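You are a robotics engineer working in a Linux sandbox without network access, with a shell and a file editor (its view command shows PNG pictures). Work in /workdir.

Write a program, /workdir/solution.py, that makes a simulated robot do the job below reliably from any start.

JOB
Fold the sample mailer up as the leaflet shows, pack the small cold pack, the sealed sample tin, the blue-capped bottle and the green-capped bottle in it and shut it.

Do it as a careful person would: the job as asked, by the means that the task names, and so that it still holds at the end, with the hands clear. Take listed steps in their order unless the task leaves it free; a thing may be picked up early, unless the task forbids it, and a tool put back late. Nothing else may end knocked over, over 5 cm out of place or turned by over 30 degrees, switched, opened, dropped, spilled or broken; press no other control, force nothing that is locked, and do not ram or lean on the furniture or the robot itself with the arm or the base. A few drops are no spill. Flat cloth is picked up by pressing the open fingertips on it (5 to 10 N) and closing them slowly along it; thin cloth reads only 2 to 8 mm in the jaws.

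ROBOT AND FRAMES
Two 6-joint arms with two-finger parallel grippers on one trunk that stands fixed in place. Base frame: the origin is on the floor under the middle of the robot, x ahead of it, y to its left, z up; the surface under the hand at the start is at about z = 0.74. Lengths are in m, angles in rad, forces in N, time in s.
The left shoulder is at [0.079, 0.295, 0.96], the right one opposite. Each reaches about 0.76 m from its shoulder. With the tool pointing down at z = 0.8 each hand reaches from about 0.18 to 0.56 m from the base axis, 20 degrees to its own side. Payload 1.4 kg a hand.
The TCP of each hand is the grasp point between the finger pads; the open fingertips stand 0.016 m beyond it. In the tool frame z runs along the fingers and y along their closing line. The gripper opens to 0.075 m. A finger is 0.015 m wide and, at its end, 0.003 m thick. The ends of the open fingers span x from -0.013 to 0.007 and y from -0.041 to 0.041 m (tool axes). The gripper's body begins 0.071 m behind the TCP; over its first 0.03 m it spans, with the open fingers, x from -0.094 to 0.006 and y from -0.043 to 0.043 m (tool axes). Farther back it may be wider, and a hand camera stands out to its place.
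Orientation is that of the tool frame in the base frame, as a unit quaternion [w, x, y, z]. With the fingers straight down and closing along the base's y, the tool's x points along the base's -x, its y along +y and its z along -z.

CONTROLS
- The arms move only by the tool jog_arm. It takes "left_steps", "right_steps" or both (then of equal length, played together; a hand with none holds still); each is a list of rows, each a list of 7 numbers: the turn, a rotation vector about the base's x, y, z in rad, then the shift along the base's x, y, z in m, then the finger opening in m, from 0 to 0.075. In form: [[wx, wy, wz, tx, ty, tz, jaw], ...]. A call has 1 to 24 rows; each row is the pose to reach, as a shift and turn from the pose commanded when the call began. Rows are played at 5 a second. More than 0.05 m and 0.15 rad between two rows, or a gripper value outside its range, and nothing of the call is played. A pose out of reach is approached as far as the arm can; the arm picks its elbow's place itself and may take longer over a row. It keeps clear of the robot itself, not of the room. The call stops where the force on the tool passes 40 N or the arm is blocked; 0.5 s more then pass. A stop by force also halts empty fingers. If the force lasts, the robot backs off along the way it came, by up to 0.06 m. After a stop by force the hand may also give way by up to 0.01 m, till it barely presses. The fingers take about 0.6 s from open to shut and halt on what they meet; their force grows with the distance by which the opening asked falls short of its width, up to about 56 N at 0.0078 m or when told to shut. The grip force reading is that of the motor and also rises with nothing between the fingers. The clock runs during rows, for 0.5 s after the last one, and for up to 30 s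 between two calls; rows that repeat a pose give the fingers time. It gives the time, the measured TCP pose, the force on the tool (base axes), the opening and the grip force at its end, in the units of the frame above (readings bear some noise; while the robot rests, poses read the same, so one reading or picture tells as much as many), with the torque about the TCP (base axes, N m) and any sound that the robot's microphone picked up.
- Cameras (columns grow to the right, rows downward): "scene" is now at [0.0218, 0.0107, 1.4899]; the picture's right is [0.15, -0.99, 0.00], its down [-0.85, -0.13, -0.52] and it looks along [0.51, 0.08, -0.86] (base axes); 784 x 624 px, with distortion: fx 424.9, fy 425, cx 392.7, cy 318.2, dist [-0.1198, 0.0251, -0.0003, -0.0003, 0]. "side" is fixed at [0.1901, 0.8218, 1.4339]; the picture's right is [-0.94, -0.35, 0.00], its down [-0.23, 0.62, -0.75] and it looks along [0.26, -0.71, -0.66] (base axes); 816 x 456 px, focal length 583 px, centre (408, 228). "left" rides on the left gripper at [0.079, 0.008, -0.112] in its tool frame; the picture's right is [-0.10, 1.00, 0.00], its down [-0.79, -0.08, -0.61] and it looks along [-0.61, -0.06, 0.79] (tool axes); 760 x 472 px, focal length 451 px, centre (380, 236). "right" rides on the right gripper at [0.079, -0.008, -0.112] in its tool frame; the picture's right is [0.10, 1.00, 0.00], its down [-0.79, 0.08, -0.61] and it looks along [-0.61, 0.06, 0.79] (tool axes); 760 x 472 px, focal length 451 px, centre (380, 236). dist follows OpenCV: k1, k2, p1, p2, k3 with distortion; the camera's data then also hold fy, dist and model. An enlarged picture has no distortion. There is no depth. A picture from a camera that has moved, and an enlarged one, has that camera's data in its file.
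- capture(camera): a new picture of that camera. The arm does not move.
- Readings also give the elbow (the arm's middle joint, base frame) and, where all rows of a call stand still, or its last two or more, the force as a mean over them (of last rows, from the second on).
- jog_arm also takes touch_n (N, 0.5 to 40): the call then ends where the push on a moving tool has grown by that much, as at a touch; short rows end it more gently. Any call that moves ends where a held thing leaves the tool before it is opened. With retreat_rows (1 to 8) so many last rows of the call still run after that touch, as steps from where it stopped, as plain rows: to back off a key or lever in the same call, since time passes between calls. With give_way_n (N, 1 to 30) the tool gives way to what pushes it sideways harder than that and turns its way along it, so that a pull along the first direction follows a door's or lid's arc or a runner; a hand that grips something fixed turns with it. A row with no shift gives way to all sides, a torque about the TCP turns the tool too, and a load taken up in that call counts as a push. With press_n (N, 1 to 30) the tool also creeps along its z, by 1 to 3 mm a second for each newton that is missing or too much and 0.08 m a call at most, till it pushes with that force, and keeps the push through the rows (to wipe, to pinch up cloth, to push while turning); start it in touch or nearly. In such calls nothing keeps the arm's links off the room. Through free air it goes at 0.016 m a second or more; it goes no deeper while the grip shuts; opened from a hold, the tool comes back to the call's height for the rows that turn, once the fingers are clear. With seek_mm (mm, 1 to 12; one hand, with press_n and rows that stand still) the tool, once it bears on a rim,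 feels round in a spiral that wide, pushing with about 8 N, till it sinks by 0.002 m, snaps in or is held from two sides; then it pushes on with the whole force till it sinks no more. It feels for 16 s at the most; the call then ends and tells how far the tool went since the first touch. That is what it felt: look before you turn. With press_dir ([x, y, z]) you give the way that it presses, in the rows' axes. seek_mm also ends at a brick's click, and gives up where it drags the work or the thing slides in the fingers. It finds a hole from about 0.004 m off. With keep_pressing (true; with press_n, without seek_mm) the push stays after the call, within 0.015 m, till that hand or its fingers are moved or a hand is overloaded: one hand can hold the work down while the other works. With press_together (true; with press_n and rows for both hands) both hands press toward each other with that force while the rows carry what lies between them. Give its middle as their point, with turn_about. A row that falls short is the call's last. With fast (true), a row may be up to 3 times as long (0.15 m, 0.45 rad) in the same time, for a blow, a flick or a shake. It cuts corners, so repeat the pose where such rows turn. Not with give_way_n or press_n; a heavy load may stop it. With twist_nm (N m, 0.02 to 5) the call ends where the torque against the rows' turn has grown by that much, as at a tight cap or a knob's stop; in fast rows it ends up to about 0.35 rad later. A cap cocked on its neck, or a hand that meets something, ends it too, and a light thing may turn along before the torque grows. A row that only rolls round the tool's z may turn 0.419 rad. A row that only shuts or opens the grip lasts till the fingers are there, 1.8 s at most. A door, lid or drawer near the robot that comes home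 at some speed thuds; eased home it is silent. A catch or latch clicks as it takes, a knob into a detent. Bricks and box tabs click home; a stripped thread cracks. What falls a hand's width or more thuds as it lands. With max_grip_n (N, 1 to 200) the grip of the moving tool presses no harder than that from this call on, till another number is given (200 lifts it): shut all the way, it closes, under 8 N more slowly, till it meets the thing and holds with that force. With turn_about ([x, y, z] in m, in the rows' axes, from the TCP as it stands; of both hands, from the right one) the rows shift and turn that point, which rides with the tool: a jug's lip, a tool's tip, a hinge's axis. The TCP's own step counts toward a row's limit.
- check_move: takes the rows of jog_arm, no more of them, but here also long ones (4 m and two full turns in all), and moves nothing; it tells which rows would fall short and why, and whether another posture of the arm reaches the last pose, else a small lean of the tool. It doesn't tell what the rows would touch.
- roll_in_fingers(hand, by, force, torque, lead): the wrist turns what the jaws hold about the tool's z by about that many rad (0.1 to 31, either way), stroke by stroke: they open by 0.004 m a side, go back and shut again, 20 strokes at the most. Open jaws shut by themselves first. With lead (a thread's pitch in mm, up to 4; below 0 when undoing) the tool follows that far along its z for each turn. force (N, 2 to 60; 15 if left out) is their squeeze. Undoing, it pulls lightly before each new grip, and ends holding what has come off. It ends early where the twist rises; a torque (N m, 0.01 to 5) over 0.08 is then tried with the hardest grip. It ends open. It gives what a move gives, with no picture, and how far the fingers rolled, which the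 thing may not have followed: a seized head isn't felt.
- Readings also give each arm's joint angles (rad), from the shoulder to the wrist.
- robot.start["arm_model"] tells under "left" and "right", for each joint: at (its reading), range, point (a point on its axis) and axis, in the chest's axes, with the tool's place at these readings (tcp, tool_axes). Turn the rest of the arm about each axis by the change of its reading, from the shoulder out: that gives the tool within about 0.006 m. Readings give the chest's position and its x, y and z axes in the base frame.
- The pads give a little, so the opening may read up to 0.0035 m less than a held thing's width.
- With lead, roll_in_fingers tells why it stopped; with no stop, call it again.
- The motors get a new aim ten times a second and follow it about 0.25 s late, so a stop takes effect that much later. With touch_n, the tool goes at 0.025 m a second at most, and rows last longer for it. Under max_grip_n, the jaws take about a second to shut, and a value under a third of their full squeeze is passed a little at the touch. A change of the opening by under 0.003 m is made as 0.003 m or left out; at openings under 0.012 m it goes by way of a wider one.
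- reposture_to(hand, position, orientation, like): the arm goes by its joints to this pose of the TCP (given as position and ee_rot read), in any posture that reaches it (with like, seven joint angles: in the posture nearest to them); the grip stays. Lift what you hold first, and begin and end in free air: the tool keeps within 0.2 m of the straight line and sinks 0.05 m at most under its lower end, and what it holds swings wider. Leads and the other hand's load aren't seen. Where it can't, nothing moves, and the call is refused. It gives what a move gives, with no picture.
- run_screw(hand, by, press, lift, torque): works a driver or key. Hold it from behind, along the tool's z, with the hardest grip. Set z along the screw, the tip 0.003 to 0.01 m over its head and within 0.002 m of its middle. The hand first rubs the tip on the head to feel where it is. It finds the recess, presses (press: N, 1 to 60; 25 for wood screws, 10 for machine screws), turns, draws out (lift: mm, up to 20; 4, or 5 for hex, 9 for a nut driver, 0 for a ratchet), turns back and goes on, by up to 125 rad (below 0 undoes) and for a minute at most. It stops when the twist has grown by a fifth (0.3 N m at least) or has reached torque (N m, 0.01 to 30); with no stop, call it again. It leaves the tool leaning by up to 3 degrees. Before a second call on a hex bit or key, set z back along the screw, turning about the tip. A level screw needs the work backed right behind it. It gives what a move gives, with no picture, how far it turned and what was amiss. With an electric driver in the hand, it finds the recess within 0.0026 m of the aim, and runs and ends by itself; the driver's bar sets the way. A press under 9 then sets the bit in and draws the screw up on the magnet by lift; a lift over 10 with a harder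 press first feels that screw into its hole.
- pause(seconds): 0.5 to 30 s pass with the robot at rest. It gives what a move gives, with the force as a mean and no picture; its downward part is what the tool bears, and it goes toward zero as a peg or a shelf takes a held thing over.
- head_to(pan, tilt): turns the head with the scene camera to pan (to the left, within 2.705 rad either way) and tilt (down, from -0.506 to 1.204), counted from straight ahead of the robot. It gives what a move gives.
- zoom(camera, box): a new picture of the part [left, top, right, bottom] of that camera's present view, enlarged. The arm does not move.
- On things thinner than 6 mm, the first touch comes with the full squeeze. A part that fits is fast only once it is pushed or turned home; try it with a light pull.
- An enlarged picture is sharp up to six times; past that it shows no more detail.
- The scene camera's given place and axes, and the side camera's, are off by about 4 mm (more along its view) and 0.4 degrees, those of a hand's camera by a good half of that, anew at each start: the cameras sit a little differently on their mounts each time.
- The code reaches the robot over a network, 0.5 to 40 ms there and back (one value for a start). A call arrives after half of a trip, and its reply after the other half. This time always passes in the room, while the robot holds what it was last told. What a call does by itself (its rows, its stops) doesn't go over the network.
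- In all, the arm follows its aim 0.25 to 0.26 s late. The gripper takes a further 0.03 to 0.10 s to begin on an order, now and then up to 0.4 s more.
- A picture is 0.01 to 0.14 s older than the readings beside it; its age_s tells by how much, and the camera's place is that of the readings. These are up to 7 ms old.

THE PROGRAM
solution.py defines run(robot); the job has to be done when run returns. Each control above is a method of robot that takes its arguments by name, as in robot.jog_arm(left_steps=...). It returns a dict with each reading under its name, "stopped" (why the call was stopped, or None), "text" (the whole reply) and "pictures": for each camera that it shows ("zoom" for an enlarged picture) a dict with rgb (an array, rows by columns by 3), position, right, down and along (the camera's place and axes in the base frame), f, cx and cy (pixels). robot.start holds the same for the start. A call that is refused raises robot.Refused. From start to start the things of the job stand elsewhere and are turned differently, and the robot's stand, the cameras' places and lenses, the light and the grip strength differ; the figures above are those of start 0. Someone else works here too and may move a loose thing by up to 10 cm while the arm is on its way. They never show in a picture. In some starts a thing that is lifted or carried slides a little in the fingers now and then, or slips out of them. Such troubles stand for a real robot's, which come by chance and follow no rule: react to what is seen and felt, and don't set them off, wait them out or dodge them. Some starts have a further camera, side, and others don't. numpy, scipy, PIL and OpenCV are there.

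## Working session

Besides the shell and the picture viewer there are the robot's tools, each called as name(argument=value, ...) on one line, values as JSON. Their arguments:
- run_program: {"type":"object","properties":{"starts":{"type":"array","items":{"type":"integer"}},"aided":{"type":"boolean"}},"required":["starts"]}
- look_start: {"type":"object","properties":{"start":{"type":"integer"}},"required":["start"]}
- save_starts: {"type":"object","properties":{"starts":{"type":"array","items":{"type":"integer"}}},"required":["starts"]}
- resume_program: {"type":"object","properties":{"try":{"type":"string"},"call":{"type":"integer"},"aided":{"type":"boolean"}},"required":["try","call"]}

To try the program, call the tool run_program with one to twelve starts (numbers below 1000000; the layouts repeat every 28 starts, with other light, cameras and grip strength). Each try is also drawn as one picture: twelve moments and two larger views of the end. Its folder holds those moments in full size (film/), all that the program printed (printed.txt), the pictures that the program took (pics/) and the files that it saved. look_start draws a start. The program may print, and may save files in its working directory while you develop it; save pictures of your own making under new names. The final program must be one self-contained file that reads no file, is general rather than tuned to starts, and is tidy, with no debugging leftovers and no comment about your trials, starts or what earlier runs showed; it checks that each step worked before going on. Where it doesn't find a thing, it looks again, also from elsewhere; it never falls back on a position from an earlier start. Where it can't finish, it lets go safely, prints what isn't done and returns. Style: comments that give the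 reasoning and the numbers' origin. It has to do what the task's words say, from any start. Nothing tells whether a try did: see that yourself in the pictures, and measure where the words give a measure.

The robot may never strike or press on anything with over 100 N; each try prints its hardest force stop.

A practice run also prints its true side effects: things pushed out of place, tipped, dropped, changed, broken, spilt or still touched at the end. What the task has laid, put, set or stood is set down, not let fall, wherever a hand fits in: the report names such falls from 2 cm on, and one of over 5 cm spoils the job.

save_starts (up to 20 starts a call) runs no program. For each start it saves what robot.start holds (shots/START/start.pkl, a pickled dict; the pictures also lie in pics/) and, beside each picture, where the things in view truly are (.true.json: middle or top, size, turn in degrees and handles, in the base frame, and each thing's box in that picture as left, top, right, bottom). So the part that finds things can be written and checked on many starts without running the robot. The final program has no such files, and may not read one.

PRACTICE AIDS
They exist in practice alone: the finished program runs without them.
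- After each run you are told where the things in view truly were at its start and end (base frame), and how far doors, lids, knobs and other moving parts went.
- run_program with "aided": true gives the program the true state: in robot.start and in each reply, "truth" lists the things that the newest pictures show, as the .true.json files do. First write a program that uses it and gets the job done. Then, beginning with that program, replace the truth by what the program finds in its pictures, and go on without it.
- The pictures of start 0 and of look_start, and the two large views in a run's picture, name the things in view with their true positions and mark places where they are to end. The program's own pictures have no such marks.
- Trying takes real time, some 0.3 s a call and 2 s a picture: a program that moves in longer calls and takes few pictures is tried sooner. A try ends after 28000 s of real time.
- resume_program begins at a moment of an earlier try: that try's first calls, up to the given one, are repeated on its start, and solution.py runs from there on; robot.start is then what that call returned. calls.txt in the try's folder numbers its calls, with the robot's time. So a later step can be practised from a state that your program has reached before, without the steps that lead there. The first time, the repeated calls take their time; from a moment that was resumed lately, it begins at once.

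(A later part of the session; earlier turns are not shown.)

```bash
cd /workdir; sed -n 500,710p dev/job.py
```

```text
        return box.at(-54 - r * np.cos(a), y, 1.5 + r * np.sin(a)), box.R @ ry(angle - 90) @ lean(arm, 25, 0, 90)

    def take_front(self, arm, y):
        rig = self.rig
        p, Q = self.on_front(arm, y)
        rig.move({arm: [(p - 0.06 * Q[:, 2], Q, 0.04), (p,)]})
        rig.settle(arm, within=0.003)
        arm.jaw = 0
        rig.go(arm, hold=4, max_grip_n=200)
        print('  pinch', arm.width)
        if not 0.0008 < arm.width < 0.006:
            raise Stopped('the front wall was missed')
        self.grasp = self.box.local(arm.pose()[0]), self.box.yaw, arm.pose()[1]

    def leave_front(self, arm):
        p, Q = arm.aim
        self.rig.move({arm: [(None,), (None, None, 0.03), (None,), (None,), (p - 0.06 * Q[:, 2],)]})

    def carry(self, arm, origin, yaw, y=-20):
        rig, box = self.rig, self.box
        self.take_front(arm, y)
        path = []
        for box.origin, box.yaw in zip(np.linspace(box.origin, origin, 12), np.linspace(box.yaw, yaw, 12)):
            p, Q = self.on_front(arm, y)
            path.append((p + 0.006 * UP, Q))
        rig.move({arm: path + [(p + 0.002 * UP,)]}, speed=0.08)
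        rig.settle(arm, within=0.003)
        self.leave_front(arm)

    def on_ear(self, arm, end, angle, Q, force=True, r=41):
        """A point of a path: the shut fingertips on the outer face of a front (end -1) or back ear."""
        box, s, a = self.box, arm.side, np.radians(angle)
        r, z = np.interp(angle, [90, 150], [r, 38]), np.interp(angle, [80, 120], [22, 17])
        wall = np.radians(box.angles['front wall' if end < 0 else 'back wall'])
        along, normal = np.array([-end * np.sin(a), s * np.cos(a), 0]), np.array([-end * np.cos(a), -s * np.sin(a), 0])
        clear = 1.5 + 6 * abs(Q[:, 0] @ normal) + 3 * abs(Q[:, 1] @ normal)
        p = np.array([end * (54 + z / np.tan(wall)), s * 100.2, z]) + r * along - clear * normal
        return box.at(*p), box.R @ Q, 0, force * np.clip(angle + 25, 0, 22 + 0.35 * angle) * 1.5 / r * box.R @ normal

    def fold_ear(self, arm, end, angle=141):
        rig, box = self.rig, self.box
        aside = box.R @ [0, 0.05 * arm.side, 0]
        if end > 0:
            Q, first = lean(arm, 60, 8), min(box.angles[arm.name + ' back ear'], 0)
            p = box.at(71 - 50 * np.sin(np.radians(first)), 122 * arm.side, 22)
            rig.move({arm: [(p + 1.4 * aside + 0.05 * UP, box.R @ Q, 0), (p + aside,)]})
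            rig.settle(arm, within=0.003)
            rig.move({arm: [(p,)] + [self.on_ear(arm, end, a, Q, r=32) for a in np.linspace(first, 90, 8)]}, speed=0.05, hold=5)
            print('  ear1', box.local(arm.pose()[0]), box.local(arm.aim[0]))
            self.peek(box.at(0, 100 * arm.side, 30), half=150)
            rig.move({arm: [self.on_ear(arm, end, a, Q, False, 32) for a in (60, 30, 5)]}, speed=0.08)
            rig.go(arm, arm.aim[0] + 1.2 * aside + 0.02 * UP)
            self.peek(box.at(0, 100 * arm.side, 30), half=150)
            first, turn = -5, lambda a: lean(arm, 36, 27, 88)
            rig.go(arm, R=box.R @ turn(0))
        else:
            first, turn = box.angles[arm.name + ' front ear'] - 22, lambda a: lean(arm, 42, np.interp(a, [40, 140], [20, -8]), np.interp(a, [90, 160], [90, 60]))
        p, Q = self.on_ear(arm, end, first, turn(first))[:2]
        rig.move({arm: [(p + aside + 0.04 * UP, Q, 0), (p + 0.4 * aside,), (p,)]})
        rig.track(arm, [self.on_ear(arm, end, a, turn(a)) for a in [*np.arange(first + 22, angle - 8, 16), angle, angle]], speed=0.06)
        self.peek(box.at(0, 100 * arm.side, 30), half=150)
        rig.pause(15)
        arm.bias[:] = 0
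        rig.move({arm: [self.on_ear(arm, end, a, turn(a), False) for a in (115, 90, 65)]}, speed=0.08)
        rig.go(arm, arm.aim[0] + 1.2 * aside + 0.04 * UP)

    def straighten(self, arm):
        rig, box, s = self.rig, self.box, arm.side
        rig.move({arm: [(box.at(0, 170 * s, 190), box.R @ lean(arm, 45, 38)), (box.at(150, 125 * s, 190),), (box.at(150, 65 * s, 182),)]})
        rig.move({arm: [(box.at(55, 65 * s, 188),)]}, speed=0.08, hold=2)
        print('  nudge', box.local(arm.pose()[0]), arm.force)
        rig.move({arm: [(box.at(115, 65 * s, 186),), (box.at(115, 150 * s, 195),), (box.at(0, 200 * s, 150),)]}, speed=0.08)

    def beside(self, arm, y, z, out, jaw=0, push=(0, 0), back=22, x=-8):
        """A point of a path at the arm's own side wall; y, z: where the outer fingertip is."""
        box, s = self.box, arm.side
        Q = box.R @ rx(-s * out) @ ry(-back) @ DOWN
        return box.at(x, s * y, z) - s * jaw / 2 * Q[:, 1], Q, jaw, box.R @ [0, s * push[0], push[1]]

    def follow(self, holder):
        """The box goes with the hand that holds it."""
        box = self.box
        p, Q = holder.pose()
        box.yaw = self.grasp[1] + np.degrees(rotvec(Q @ self.grasp[2].T)[2])
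        box.origin[:2] = (p - box.R @ self.grasp[0] / 1000)[:2]

    def swing_side(self, arm, holder):
        rig, box = self.rig, self.box
        p = holder.aim[0]
        rig.move({arm: [self.beside(arm, 260, 70, 55, back=5, x=-22), self.beside(arm, 256, 13, 55, back=5, x=-22)], holder: [(None,), (p + 0.028 * UP,)]})
        rig.settle(arm, holder, within=0.003)
        rig.go(arm, *self.beside(arm, 222, 10, 55, back=5, x=-22), speed=0.05)
        rig.move({holder: [(p,), (None, None, None, -12 * UP)]}, speed=0.04)
        self.follow(holder)
        path = []
        for angle in np.linspace(10, 90, 8):
            a, r = np.radians(angle), np.interp(angle, [10, 90], [121, 112])
            path.append(self.beside(arm, 103.3 + r * np.cos(a) + 4 * np.sin(a), 1.5 + r * np.sin(a) - 3 * np.cos(a), np.interp(angle, [50, 90], [55, 45]),
                                    push=(-np.sin(a), np.cos(a)), back=min(22, angle / 2), x=np.interp(angle, [10, 90], [-22, -8])))
        rig.move({arm: path}, speed=0.08)
        self.follow(holder)
        path = []
        for angle in np.arange(0, 106, 15):
            a, r = np.radians(angle), 38
            path.append(self.beside(arm, 103.3 - r * np.sin(a) + 4 * np.cos(a), 66.4 + r * np.cos(a) + 4 * np.sin(a), np.interp(angle, [0, 90], [45, 30]),
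                                    push=(-3.5 * np.cos(a), -3.5 * np.sin(a))))
        rig.track(arm, path, speed=0.06)
        self.peek(box.at(0, 100 * arm.side, 50), half=150)
        rig.pause(10)
        arm.bias[:] = 0
        rig.move({arm: [self.beside(arm, 85, 95, 36), self.beside(arm, 125, 100, 45), self.beside(arm, 180, 82, 45)]}, speed=0.1)

    def astride(self, arm, y, z, out, jaw, push=(0, 0), back=45):
        """As beside, but y, z: where the inner fingertip is. The hand leans back so that its palm is over the wall's top."""
        p, Q, _, push = self.beside(arm, y, z, out, 0, push, back, 28)
        return p + arm.side * jaw / 2 * Q[:, 1], Q, jaw, push

    def roll_side(self, arm, holder):
        rig, box = self.rig, self.box
        rig.go(arm, *self.astride(arm, 155, 102, 45, 0.07), hold=3)
        for part in ([(100, 102, 36, 0.07, (-1, -0.5)), (64, 94, 26, 0.07, (-1, -1.5))],
                     [(56, 78, 19, 0.07, (0, -2.5)), (54, 63, 12, 0.066, (0, -3))],
                     [(55, 44, 6, 0.054, (0, -3))], [(63, 30, 2, 0.044, (0, -2))], [(76, 22, 0, 0.03, (0, -1))]):
            self.follow(holder)
            rig.track(arm, [self.astride(arm, *k) for k in part], speed=0.05)
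            print('  roll', box.local(arm.pose()[0]), box.local(arm.aim[0]), arm.width, arm.force)
            self.peek(box.at(0, 100 * arm.side, 50), half=130)
        arm.bias[:] = 0
        rig.move({arm: [self.astride(arm, 86, 21, 0, 0.02), self.astride(arm, 91, 21, 0, 0.013)]})
        self.seat_side(arm)

    def seat_side(self, arm):
        rig, box, s = self.rig, self.box, arm.side
        rig.clicks = 0
        for k in range(3):
            rig.go(arm, *self.astride(arm, 99, 21, 0, 0), hold=5, max_grip_n=200)
            print('  squeezed', box.local(arm.pose()[0]), arm.width, arm.force)
            self.peek(box.at(0, 100 * s, 50), half=130)
            if arm.width < 0.0105:
                break
            rig.move({arm: [self.astride(arm, 82, 20, 0, 0.024, (0, -3))]}, hold=2)
        p, Q = self.astride(arm, 99, 17, 0, 0, back=51)[:2]
        rig.go(arm, p, Q, push=wrench(-18 * UP, Q @ PALM), hold=3, max_grip_n=8)
        print('  pressed', box.local(arm.pose()[0]), box.local(arm.pose()[0] + arm.pose()[1] @ PALM), arm.width, arm.force)
        self.peek(box.at(0, 100 * s, 50), half=130)
        rig.go(arm, None, None, 0.014, wrench(-22 * UP, Q @ PALM), hold=3)
        print('  pressed', box.local(arm.pose()[0]), box.local(arm.pose()[0] + arm.pose()[1] @ PALM), arm.width, arm.force)
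        self.peek(box.at(0, 100 * s, 50), half=130)
        rig.move({arm: [(None, None, 0.026), (box.at(10, 99 * s, 100), Q), (box.at(-10, 160 * s, 120),)]}, max_grip_n=200)

    def plan_grasp(self, arm, item, pitches):
        """The handiest grasp that the arm reaches; the jaws square up a thing that lies askew between them."""
        p = item.centre + item.grip_z * UP
        bearing = np.degrees(np.arctan2(*(p - arm.points[0])[1::-1]))
        options = []
        for flip, askew in itertools.product((0, 180), range(-40, 41, 10)):
            heading = bearing + askew if item.round else (item.yaw + flip + askew - bearing + 180) % 360 - 180 + bearing
            if abs(heading - bearing) < 112 and (item.width < 0.03 or abs(askew) <= 20):
                options += [(abs(askew) / 10 + abs(pitch - 22) / 10 + abs(roll) / 5 + abs(heading - bearing) / 60, heading, pitch, roll)
                            for pitch in pitches for roll in (0, 8 * np.sign(bearing - heading))]
        for _, heading, pitch, roll in sorted(options):
            Q = rz(heading) @ rx(roll) @ ry(-pitch) @ DOWN
            if arm.can_grasp(p, Q):
                print('  grasp', item.name, round(heading), round(item.yaw), pitch, roll)
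                return p, Q, pitch
        return None

    def pick(self, item, pitches):
        """Take the thing up; the hand camera has the last word on where it is."""
        rig, arm = self.rig, self.hand_for(item)
        for _ in range(4):
            plan = self.plan_grasp(arm, item, pitches)
            if not plan:
                raise Failed(f'the {item.name} is out of reach')
            p, Q, pitch = plan
            # From here the hand camera has the whole thing in view, ahead of the fingers.
            hover = p + Q @ HOVER + 0.012 * UP
            rig.move({arm: [(hover + 0.04 * UP, Q, 0.075), (hover,)]})
            expected = item.centre
            if not item.fit(self.hand_picture(arm), self.backdrop, [*item.centre[:2], item.yaw]):
                print('  not seen', item.fill)
                break
            print('  found', item.name, (item.centre - expected) * 1000, item.yaw, item.fill)
            plan = self.plan_grasp(arm, item, pitches)
            if not plan:
                break
            if np.linalg.norm(item.centre - expected) > 0.02:
                continue
            p, Q, pitch = plan
            rig.move({arm: [(p + 0.05 * UP, Q), (p + 0.028 * UP,)]})
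            rig.settle(arm, within=0.003)
            rig.go(arm, p, speed=0.03)
            rig.settle(arm)
            arm.jaw = 0
            rig.go(arm, hold=8, max_grip_n=20)
            print('  picked', arm.width, (arm.pose()[0] - p) * 1000)
            if not arm.holds(item):
                break
            rig.laden = True
            rig.go(arm, p + 0.04 * UP)
            return arm, pitch
        raise Stopped(f'the {item.name} was missed')

    def place(self, arm, item, pitch):
        rig, box = self.rig, self.box
        y, z, tilt = item.y, 1000 * (item.grip_z + BOARD), item.tilt
        Q = box.R @ rx(tilt) @ ry(-pitch) @ DOWN
        rig.move({arm: [(box.at(-10, 240 * arm.side, 55), box.R @ ry(-pitch) @ DOWN), (box.at(-10, 190 * arm.side, 112),), (box.at(0, y - 0.6 * tilt, 110), Q), (box.at(0, y - 0.6 * tilt, 85),)]})
        rig.settle(arm)
        rig.go(arm, box.at(2, y + item.slide, z + 20), speed=0.06)
        print('  lowered', box.local(arm.pose()[0]), box.local(arm.aim[0]), arm.width, arm.force)
```

```bash
cd /workdir; cat dev/core.py; cat dev/model.py; cat dev/e_job.py dev/x.py dev/dbg.py dev/build.sh dev/lg.sh
```

```text
import itertools
import re

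import cv2
import numpy as np
from scipy.spatial.transform import Rotation

TABLE = 0.74
BOARD = 0.003
SIDE = {'left': 1, 'right': -1}
UP = np.array([0.0, 0.0, 1.0])
DOWN = np.diag([-1.0, 1.0, -1.0])
TIP = np.array([0.0, 0.0, 0.016])


def rot(w):
    return cv2.Rodrigues(np.asarray(w, float))[0]


def rotvec(R):
    return Rotation.from_matrix(R).as_rotvec()


def rx(deg):
    return rot([np.radians(deg), 0, 0])


def ry(deg):
    return rot([0, np.radians(deg), 0])


def rz(deg):
    return rot([0, 0, np.radians(deg)])


def from_quat(q):
    return Rotation.from_quat([q[1], q[2], q[3], q[0]]).as_matrix()


def to_quat(R):
    x, y, z, w = Rotation.from_matrix(R).as_quat()
    return [float(w), float(x), float(y), float(z)]


def unit(v):
    v = np.asarray(v, float)
    return v / np.linalg.norm(v, axis=-1, keepdims=True)


def skew(v):
    return np.array([[0, -v[2], v[1]], [v[2], 0, -v[0]], [-v[1], v[0], 0]])


def orthonormal(M):
    u, _, v = np.linalg.svd(M)
    return u @ v


class Failed(Exception):
    """A step that can't be done."""


class Stopped(Failed):
    """A move that ended early."""


# ---------------------------------------------------------------- cameras

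class View:
    """A picture with its camera; c is the camera's place, R its axes (right, down, along)."""

    def __init__(self, pic):
        self.rgb = pic['rgb']
        self.c = np.array(pic['position'], float)
        self.R = orthonormal(np.array([pic['right'], pic['down'], pic['along']], float).T)
        self.f = np.array([pic['f'], pic.get('fy', pic['f'])])
        self.centre = np.array([pic['cx'], pic['cy']])
        self.dist = np.array(pic['dist'] if pic.get('dist') is not None else [0.0] * 5)

    def project(self, P, c=None, R=None):
        d = (np.asarray(P) - (self.c if c is None else c)) @ (self.R if R is None else R)
        u = d[..., :2] / np.maximum(d[..., 2:], 1e-3)
        if self.dist.any():
            # The tangential terms are worth under 0.2 px and are left out.
            r = np.minimum((u * u).sum(-1, keepdims=True), 2.5)
            u = u * (1 + r * (self.dist[0] + r * (self.dist[1] + r * self.dist[4])))
        return u * self.f + self.centre

    def on_plane(self, uv, z):
        d = u = (np.asarray(uv, float) - self.centre) / self.f
        for _ in range(8):
            r = (u * u).sum(-1, keepdims=True)
            u = d / (1 + r * (self.dist[0] + r * (self.dist[1] + r * self.dist[4])))
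        ray = np.concatenate([u, np.ones_like(u[..., :1])], -1) @ self.R.T
        return self.c + ray * (z - self.c[2]) / ray[..., 2:]

    def sample(self, image, uv, border=0):
        uv = (uv - 0.5).astype(np.float32)
        return cv2.remap(image, uv[..., 0], uv[..., 1], cv2.INTER_LINEAR, borderValue=border)


# ---------------------------------------------------------------- arms

JOINTS = [0, 1, 3, 4, 5, 6]
DEAD_BAND = np.array([0.0045, 0.016, 0.010, 0.008, 0.008, 0.007])
HOVER = np.array([0.01, 0, -0.06])
STIFFNESS = np.array([80.0, 80.0, 80.0, 10.0, 10.0, 10.0])


class Arm:
    def __init__(self, name, start):
        m = start['arm_model'][name]
        chest = np.array(start['chest position'])
        self.name, self.side = name, SIDE[name]
        self.q0 = np.array(m['at'])[JOINTS]
        self.limits = np.array(m['range'])[JOINTS]
        self.points = np.array(m['point'])[JOINTS] + chest
        self.axes = unit(np.array(m['axis'])[JOINTS])
        self.p0 = np.array(m['tcp']) + chest
        self.R0 = orthonormal(np.array(m['tool_axes']).T)
        # joint offsets, base shift and turn, camera shift and turn, sag of joints 2-4
        self.prior = np.array([0.03] * 6 + [0.015] * 3 + [0.008] * 3 + [0.003] * 3 + [0.005] * 3 + [0.006] * 3)
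        self.cal = np.zeros(21)
        self.sights = []
        self.lag = np.zeros(6)
        self.bias = np.zeros(6)
        self.jaw = 0.075
        self.read(start)
        self.cmd = self.p_read, self.R_read
        self.q_aim = self.q.copy()
        self.aim = self.pose()

    def read(self, reply):
        self.q = np.array(reply[self.name + '_joint angles'])[JOINTS]
        self.p_read = np.array(reply[self.name + '_position'])
        self.R_read = from_quat(reply[self.name + '_ee_rot'])
        self.width = reply[self.name + '_gripper_width']
        self.force = np.array(reply[self.name + '_wrist_force'])

    def chain(self, q):
        """The TCP's pose by the maker's model, and each joint's axis and point."""
        R, t = np.eye(3), np.zeros(3)
        axes, points = np.empty((6, 3)), np.empty((6, 3))
        for i in range(6):
            axes[i], points[i] = R @ self.axes[i], R @ self.points[i] + t
            R = R @ rot(self.axes[i] * (q[i] - self.q0[i]))
            t = points[i] - R @ self.points[i]
        return R @ self.p0 + t, R @ self.R0, axes, points

    def tip(self, q, cal=None):
        """The true pose of the shut fingertips at the readings q, and its Jacobian."""
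        cal = self.cal if cal is None else cal
        p, R, axes, points = self.chain(q + cal[:6])
        hand = p + R @ [-0.04, 0, -0.11]
        p = p + R @ TIP
        J = np.r_[np.cross(axes, p - points).T, axes.T]
        reach = np.cross(axes[1], [0, 0, -1.0])
        sag = J[:, 1:4] @ (cal[18:] * -10 * ((hand - points[1:4]) @ reach))
        B = rot(cal[9:12])
        p = self.points[0] + cal[6:9] + B @ (p + sag[:3] - self.points[0])
        return p, B @ rot(sag[3:]) @ R, J

    def pose(self):
        return self.tip(self.q)[:2]

    def solve(self, p, R, q=None):
        """Joint readings that put the fingertips at p, R, and by how much they miss it."""
        q = (self.q_aim if q is None else q).copy()
        low, high = self.limits[:, 0] + 0.06, self.limits[:, 1] - 0.06
        for _ in range(40):
            x, Q, J = self.tip(q)
            e = np.r_[p - x, 0.1 * cv2.Rodrigues(R @ Q.T)[0].ravel()]
            if np.linalg.norm(e) < 1e-4:
                break
            J[3:] *= 0.1
            g = J.T @ e
            J[:, ((q <= low) & (g < 0)) | ((q >= high) & (g > 0))] = 0
            d = np.linalg.solve(J.T @ J + 2e-5 * np.eye(6), J.T @ e)
            if np.abs(d).max() < 1e-4:
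                break
            q = np.clip(q + d * min(1, 0.4 / np.abs(d).max()), low, high)
        return q, np.linalg.norm(e)

    def distance(self, points):
        """How far points are from the shoulder's upright axis."""
        return np.linalg.norm(points[..., :2] - self.points[0][:2], axis=-1)

    def holds(self, item):
        return abs(self.width - item.width) < 0.005

    def reaches(self, p, R):
        """Whether the pose can be had with the elbow bent enough to leave room for corrections."""
        # The plate that the arms stand on ends at x = 0.153, z = 0.893; the hand camera has to stay 2 cm off it.
        x, _, z = p + R @ [0.085, 0, -0.138]
        if x < 0.195 and z < 0.935:
            return False
        q, miss = self.solve(p, R, np.array([0.0, 0.6, 1.5, 0.5, 1.57, 0.0]))
        return miss < 0.001 and q[2] > 0.75

    def can_grasp(self, p, R):
        return all(self.reaches(x, R) for x in (p, p + 0.05 * UP, p + R @ HOVER + 0.012 * UP))

    def camera(self, mount, q, cal=None):
        cal = self.cal if cal is None else cal
        p, R, _ = self.tip(q, cal)
        return p + R @ (mount[0] + cal[12:15]), R @ rot(cal[15:18]) @ mount[1]

    def mount(self, view):
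        """The hand camera's stated pose in the frame of the fingertips."""
        return self.R_read.T @ (view.c - self.p_read) - TIP, self.R_read.T @ view.R

    def calibrate(self):
        def errors(cal):
            out = []
            for q, mount, c, R, root in self.sights:
                c1, R1 = self.camera(mount, q, cal)
                out.append(root @ np.r_[c1 - c, cv2.Rodrigues(R1 @ R.T)[0].ravel()])
            return np.array(out)
        for k in range(4):
            e = errors(self.cal)
            w = 1 / np.sqrt(1 + (e * e).sum(1) / 12) if k else np.ones(len(e))
            J = np.stack([(errors(self.cal + d) - e) / 1e-5 for d in 1e-5 * np.eye(21)], -1)
            J = (J * w[:, None, None]).reshape(-1, 21)
            self.cal -= np.linalg.solve(J.T @ J + np.diag(self.prior ** -2.0),
                                        J.T @ (e * w[:, None]).ravel() + self.cal / self.prior ** 2)
        self.q_aim = self.q.copy()
        self.aim = self.pose()
        return np.linalg.norm(errors(self.cal), axis=1)

    def command(self, p, R, force=None):
        """The pose to command so that the fingertips go to p, R and push with force."""
        q, miss = self.solve(p, R)
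        self.miss = max(getattr(self, 'miss', 0), miss)
        self.lag = np.clip(self.lag + 4 * (q - self.q_aim), -DEAD_BAND, DEAD_BAND)
        self.q_aim, self.aim = q, (p, R)
        q = q + self.lag + self.bias
        if force is not None:
            q = q + self.tip(self.q_aim)[2].T @ force / STIFFNESS
        return self.chain(np.clip(q, self.limits[:, 0] + 0.02, self.limits[:, 1] - 0.02))[:2]


class Rig:
    def __init__(self, robot):
        self.robot = robot
        self.reply = robot.start
        self.left, self.right = self.arms = [Arm(n, robot.start) for n in SIDE]
        self.clicks = 0
        self.laden = False
        for a in self.arms:
            a.push = np.zeros(6)

    def take(self, reply):
        self.reply = reply
        for a in self.arms:
            a.read(reply)
        self.clicks = getattr(self, 'clicks', 0) + sum(line.count('click') for line in reply['text'].split('\n') if line.startswith('heard'))
        for line in reply['text'].split('\n'):
            if line and not line.startswith(('left_', 'right_', 'time', 'chest', 'head', 'left joints', 'right joints', 'stops so far')):
                print('  reply:', line)
        return reply

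    def pause(self, seconds=0.5):
        self.take(self.robot.pause(seconds=seconds))

    def move(self, paths, speed=0.15, hold=0, **options):
        """paths: {arm: [(p, R, jaw, push), ...]}; the arms reach their n-th points together."""
        rows = {a: [] for a in paths}
        for k in range(max(len(p) for p in paths.values())):
            legs, n = {}, 1
            for a, path in paths.items():
                p, R, jaw, push = (*path[min(k, len(path) - 1)], None, None, None)[:4]
                p0, R0 = a.aim
                p = p0 if p is None else np.asarray(p, float)
                w = np.zeros(3) if R is None else rotvec(R @ R0.T)
                push = np.r_[[] if push is None else push, np.zeros(6)][:6]
                jaw = a.jaw if jaw is None else jaw
                legs[a] = p0, p - p0, R0, w, a.jaw if min(jaw, a.jaw) >= 0.012 else jaw, jaw, a.push, push
                n = max(n, np.linalg.norm(p - p0) / (0.2 * speed), np.linalg.norm(w) / 0.11,
                        np.linalg.norm(push - a.push) / 3, abs(jaw - a.jaw) / 0.0125)
            n = int(np.ceil(n - 1e-6))
            for a, (p0, d, R0, w, j0, j1, f0, f1) in legs.items():
                for t in np.arange(1, n + 1) / n:
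                    rows[a].append((*a.command(p0 + t * d, rot(t * w) @ R0, f0 + t * (f1 - f0)), j0 + t * (j1 - j0)))
                a.jaw, a.push = j1, f1
        for a in rows:
            rows[a] += rows[a][-1:] * hold
            if a.miss > 0.008:
                print('  miss', a.name, round(a.miss, 3), a.q_aim.round(2))
            a.miss = 0
        return self.play(rows, **options)

    def play(self, rows, **options):
        """Send rows of commanded poses, cut to the steps (0.05 m, 0.15 rad) and the 24 rows that a call takes."""
        fine = {a: [] for a in rows}
        last = {a: a.cmd for a in rows}
        for k in range(len(next(iter(rows.values())))):
            d = {a: (rows[a][k][0] - last[a][0], rotvec(rows[a][k][1] @ last[a][1].T)) for a in rows}
            n = int(max(max(np.linalg.norm(t) / 0.049, np.linalg.norm(w) / 0.147) for t, w in d.values())) + 1
            for a, (t, w) in d.items():
                fine[a] += [(last[a][0] + t * i / n, rot(w * i / n) @ last[a][1], rows[a][k][2]) for i in range(1, n + 1)]
                last[a] = rows[a][k][:2]
        for k in range(0, len(next(iter(fine.values()))), 24):
            steps = {a.name + '_steps': [[*rotvec(R @ a.cmd[1].T).tolist(), *(p - a.cmd[0]).tolist(), float(np.clip(jaw, 0, 0.075))]
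                                         for p, R, jaw in fine[a][k:k + 24]] for a in rows}
            reply = self.take(self.robot.jog_arm(**steps, **options))
            for a in rows:
                a.cmd = fine[a][k:k + 24][-1][:2]
            if not reply['stopped'] and 'out of reach' not in reply['text']:
                continue
            print('  stopped:', reply['stopped'], [(a.q.round(2), a.force) for a in rows])
            # After a stop the robot takes the measured poses for the commanded ones.
            waiting = {a: [(*a.cmd, a.jaw)] for a in self.arms if a not in rows}
            for a in self.arms if reply['stopped'] else rows:
                a.cmd = a.p_read, a.R_read
            lost = re.search(r'row (\d+).*left the tool', reply['text'])
            if lost and not self.laden:
                # A panel that slides out from between the fingers while it is folded is no loss.
                if waiting:
                    self.play(waiting)
                return self.play({a: fine[a][k + int(lost[1]):] or fine[a][-1:] for a in rows}, **options)
            for a in self.arms:
                a.q_aim, a.aim, a.push = a.q.copy(), a.pose(), np.zeros(6)
            raise Stopped('an arm was stopped')

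    def reposture(self, arm, p, R):
        """The one move that is given in absolute terms, so that the commanded pose is known for sure."""
        q = arm.solve(p, R)[0]
        x, Q = arm.chain(q)[:2]
        self.take(self.robot.reposture_to(hand=arm.name, position=x.tolist(), orientation=to_quat(Q), like=np.insert(q, 2, 0).tolist()))
        arm.cmd, arm.q_aim, arm.aim = (x, Q), q, (p, R)

    def go(self, arm, p=None, R=None, jaw=None, push=None, **options):
        return self.move({arm: [(p, R, jaw, push)]}, **options)

    def settle(self, *arms, within=0.0015, tries=3):
        """Creep up on the aim: each joint that is off gets the full lead over its friction."""
        for _ in range(tries):
            off = [a for a in arms if np.linalg.norm(a.pose()[0] - a.aim[0]) > within]
            if not off:
                return
            for a in off:
                e = a.q_aim - a.q
                want = np.where(np.abs(e) > 0.0015, np.sign(e) * DEAD_BAND, a.lag)
                same = want * a.lag > 0.5 * DEAD_BAND ** 2
                a.bias = np.clip(a.bias + np.where(same, 0.8, 0.4) * e, -0.06, 0.06)
                a.lag = want
            self.move({a: [(None, None, None, a.push)] for a in off}, hold=1)

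    def track(self, arm, path, **options):
        """Follow a path point by point and lean into what holds the hand back."""
        for point in path:
            self.move({arm: [point]}, **options)
            arm.bias = np.clip(arm.bias + 0.6 * (arm.q_aim - arm.q), -0.06, 0.06)

# ---------------------------------------------------------------- the mailer
def mirrored(half):
    return half + [(x, -y) for x, y in half[::-1] if y]


# name: parent, a point of the crease, the direction away from it, outline (flat blank, mm)
PANELS = {
    'base': (None, None, None, mirrored([(-54, 103.3), (54, 103.3)])),
    'front wall': ('base', (-54, 0), (-1, 0), mirrored(
        [(-108.3, 0), (-109.8, 5.6), (-113.8, 9.6), (-119.3, 11.2), (-119.3, 100.2), (-54, 100.2)])),
    'back wall': ('base', (54, 0), (1, 0), mirrored([(54, 100.2), (118.6, 100.2)])),
    'lid': ('back wall', (118.6, 0), (1, 0), mirrored([(118.6, 91.6), (223, 91.6)])),
    'flap': ('lid', (223, 0), (1, 0), mirrored(
        [(223, 87.7), (262, 87.7), (270, 86.2), (277.6, 81.4), (282.4, 74.2), (284, 65.8)]))}
for name, s in SIDE.items():
    for part, parent, y, outline in (
            ('front ear', 'front wall', 100.2, [(-57.5, 100.2), (-117.1, 100.2), (-116, 124.8), (-101.6, 150), (-60.5, 150)]),
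            ('back ear', 'back wall', 100.2, [(57.5, 100.2), (117.1, 100.2), (116, 124.8), (101.6, 150), (60.5, 150)]),
            ('outer wall', 'base', 103.3, [(-55.6, 103.3), (-55.6, 168.2), (55.6, 168.2), (55.6, 103.3)]),
            ('wall top', name + ' outer wall', 168.2, [(-52, 168.2), (-52, 175.1), (52, 175.1), (52, 168.2)]),
            ('inner wall', name + ' wall top', 175.1, [(-51.6, 175.1), (-47.8, 238), (47.8, 238), (51.6, 175.1)]),
            ('wing', 'lid', 91.6, [(121.3, 91.6), (124.3, 103), (128.3, 112), (134.2, 120.8), (142.2, 129.8), (153, 139),
                                 (166.6, 148.3), (198.3, 148.3), (218.8, 91.6)])):
        PANELS[name + ' ' + part] = parent, (0, s * y), (0, s), [(x, s * y) for x, y in outline]


def panel_frames(angles):
    """For each panel (R, t): a point p of the flat blank lies at R p + t (mm, the mailer's frame)."""
    frames = {'base': (np.eye(3), np.zeros(3))}
    for name, (parent, point, away, _) in PANELS.items():
        if parent:
            R, t = frames[parent]
            pivot = np.array([*point, 1.5])
            Q = R @ rot(np.radians(angles.get(name, 0)) * np.array([away[1], -away[0], 0.0]))
            frames[name] = Q, R @ pivot + t - Q @ pivot
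    return frames

PEEK=True
DRY=os.getcwd()=='/tmp/dry'
def mine(n): return n[14:].replace('lid wing','wing').replace('tuck ','')
class Spy:
    """keeps the newest truth"""
    def __init__(s,r): s.r=r; s.last=r.start; s.n=0
    def __getattr__(s,k):
        v=getattr(s.r,k)
        if k in('start','Refused') or not callable(v): return v
        def f(**a):
            s.last=v(**a); s.n+=1; return s.last
        return f
def _peek(self,p=None,half=130,cam='side',update=False,tag=''):
    if not PEEK: return
    rig=self.rig; v=getattr(rig,'sidev',None)
    if v is None or cam=='scene': cam,v,half='scene',self.head,half*0.65
    r=zoom_at(rig.robot,cam,v,self.box.at(0,0,30) if p is None else p,half)
    print('   truth',tag,tr(r))
Job.peek=_peek
_look=Job.look
def look(self,*panels,**k):
    box=self.box; panels=list(dict.fromkeys(box.loose+list(panels))); before=(box.origin.copy(),box.yaw,dict(box.angles))
    if DRY and hasattr(self,'edge'):
        self.nlook=getattr(self,'nlook',0)+1
        if hasattr(self,'planned'): box.origin,box.yaw=self.planned; box.origin=np.r_[box.origin[:2],TABLE]; del self.planned
        self.share=1
        for p in panels: box.angles[p]+=10*(0<=box.angles[p]<20 and p in('flap','front wall'))
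        return None
    pic=_look(self,*panels,**k); r=self.rig.robot.last
    T={mine(t['name']):t['now'] for t in r.get('truth',[]) if 'now' in t}; m=[t for t in r.get('truth',[]) if t['name']=='sample mailer']
    err=f"err {((box.origin[:2]-m[0]['centre'][:2])*1000).round().astype(int)} {(box.yaw-m[0]['yaw']-90+180)%360-180:.1f}" if m else ''
    print(f"LOOK t{self.rig.reply['time']:.0f}",box.origin[:2].round(3),round(box.yaw,1),f'q{self.share:.2f}',err,' '.join(f"{short('sample mailer '+p)}={box.angles[p]:.0f}/{T.get(p,float('nan')):.0f}" for p in panels),'|',' '.join(f"{short('sample mailer '+p)}={v:.0f}" for p,v in sorted(T.items()) if p not in panels and abs(v-box.angles[p])>3))
    self.nlook=getattr(self,'nlook',0)+1
    pickle.dump(dict(pic=r['pictures']['zoom'],shift=self.head_shift,turn=self.head_turn,backdrop=self.backdrop.astype(np.int8),before=before,after=(box.origin,box.yaw,dict(box.angles)),panels=panels,truth=r.get('truth'),q=[a.q for a in self.rig.arms]),open(f'look_{self.nlook:02d}.pkl','wb'))
    return pic
Job.look=look
def tip(a): return box.local(a.pose()[0]).round(1)
def begin(robot,path=None):
    global rig,L,R,job,box
    robot=Spy(robot)
    if path: job=load_state(robot,path)
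    else:
        job=Job(robot)
        job.rig.sidev=View(robot.start['pictures']['side']) if 'side' in robot.start['pictures'] else None
    rig=job.rig; L,R=rig.arms; box=job.box
def stages(first=None,last=None):
    S=job.stages(); names=list(S)
    for n in names[names.index(first) if first else 0:names.index(last)+1 if last else None]:
        print('==',n); S[n](); save_state(job,n)
import builtins, traceback
def print(*a,**k):
    if DRY: return builtins.print(*a,**k)
    with open('log.txt','a') as f: builtins.print(*a,**k,file=f)
def guard(f):
    def run(robot):
        try: f(robot); msg='DONE'
        except Failed as e: msg=f'FAILED {e}'
        except Exception: msg=traceback.format_exc()[-600:]
        print(msg); builtins.print(msg)
    return run
@guard
def run(robot):
    begin(robot)
    stages()

import pickle, os, glob
np.set_printoptions(precision=4, suppress=True, linewidth=200)
def save_state(obj, name):
    _reg()
    rig = getattr(obj, 'rig', obj); robot = rig.robot; rig.robot = None; rep = rig.reply; rig.reply = None
    pickle.dump(obj, open(f'state_{name}.pkl', 'wb')); rig.robot = robot; rig.reply = rep
    print('CHECKPOINT', name, 'time', rep['time'])
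def load_state(robot, path):
    _reg()
    obj = pickle.load(open(path, 'rb')); rig = getattr(obj, 'rig', obj); rig.robot = robot; rig.reply = robot.start
    return obj
def zoom_at(robot, cam, view, P, half):
    u, v = view.project(P); H, W = view.rgb.shape[:2]; a = half; b = half * H / W
    u = np.clip(u, a, W - a); v = np.clip(v, b, H - b)
    return robot.zoom(camera=cam, box=[int(u - a), int(v - b), int(u + a), int(v + b)])
def short(n): return ''.join(w[0] for w in n[14:].split()).upper() if n[14:] not in ('lid',) else 'lid'
def tr(r):
    t = r.get('truth', []); m = [x for x in t if x['name'] == 'sample mailer']
    return (f"{m[0]['centre']} y{m[0]['yaw'] + 90} t{m[0]['tilt']} " if m else '') + ' '.join(f"{short(x['name'])}={x['now']:.0f}" for x in sorted(t, key=lambda x: x['name']) if 'now' in x and abs(x['now']) > 0.6)
import sys, types
def _reg():
    m = types.ModuleType('devmod'); m.__dict__.update(globals()); sys.modules['devmod'] = m
    for v in list(globals().values()):
        if isinstance(v, type) and v.__module__ in ('<run_path>', 'devmod'): v.__module__ = 'devmod'
#!/bin/bash
cd /workdir; cat dev/core.py dev/model.py dev/blank.py dev/see.py dev/job.py dev/dbg.py dev/e_job.py "$@" > solution.py; python3 -m py_compile solution.py
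#!/bin/bash
# lg.sh run start from [to]
f=/workdir/runs/$1_start$2/log.txt; [ -f $f ] || f=$(ls /workdir/runs/$1_start$2/*/log.txt)
sed -n "/== $3/,/== ${4:-zzz}/p" $f | grep -v "^sight\|CHECKP" | sed 's/np.float64//g; s/-capped bottle//; s/array//g; s/\([0-9]\.[0-9][0-9][0-9]\)[0-9]*/\1/g; s/\([0-9][0-9]\)\.[0-9]\+/\1/g' | tr -s ' ' | cut -c1-${W:-200}
```

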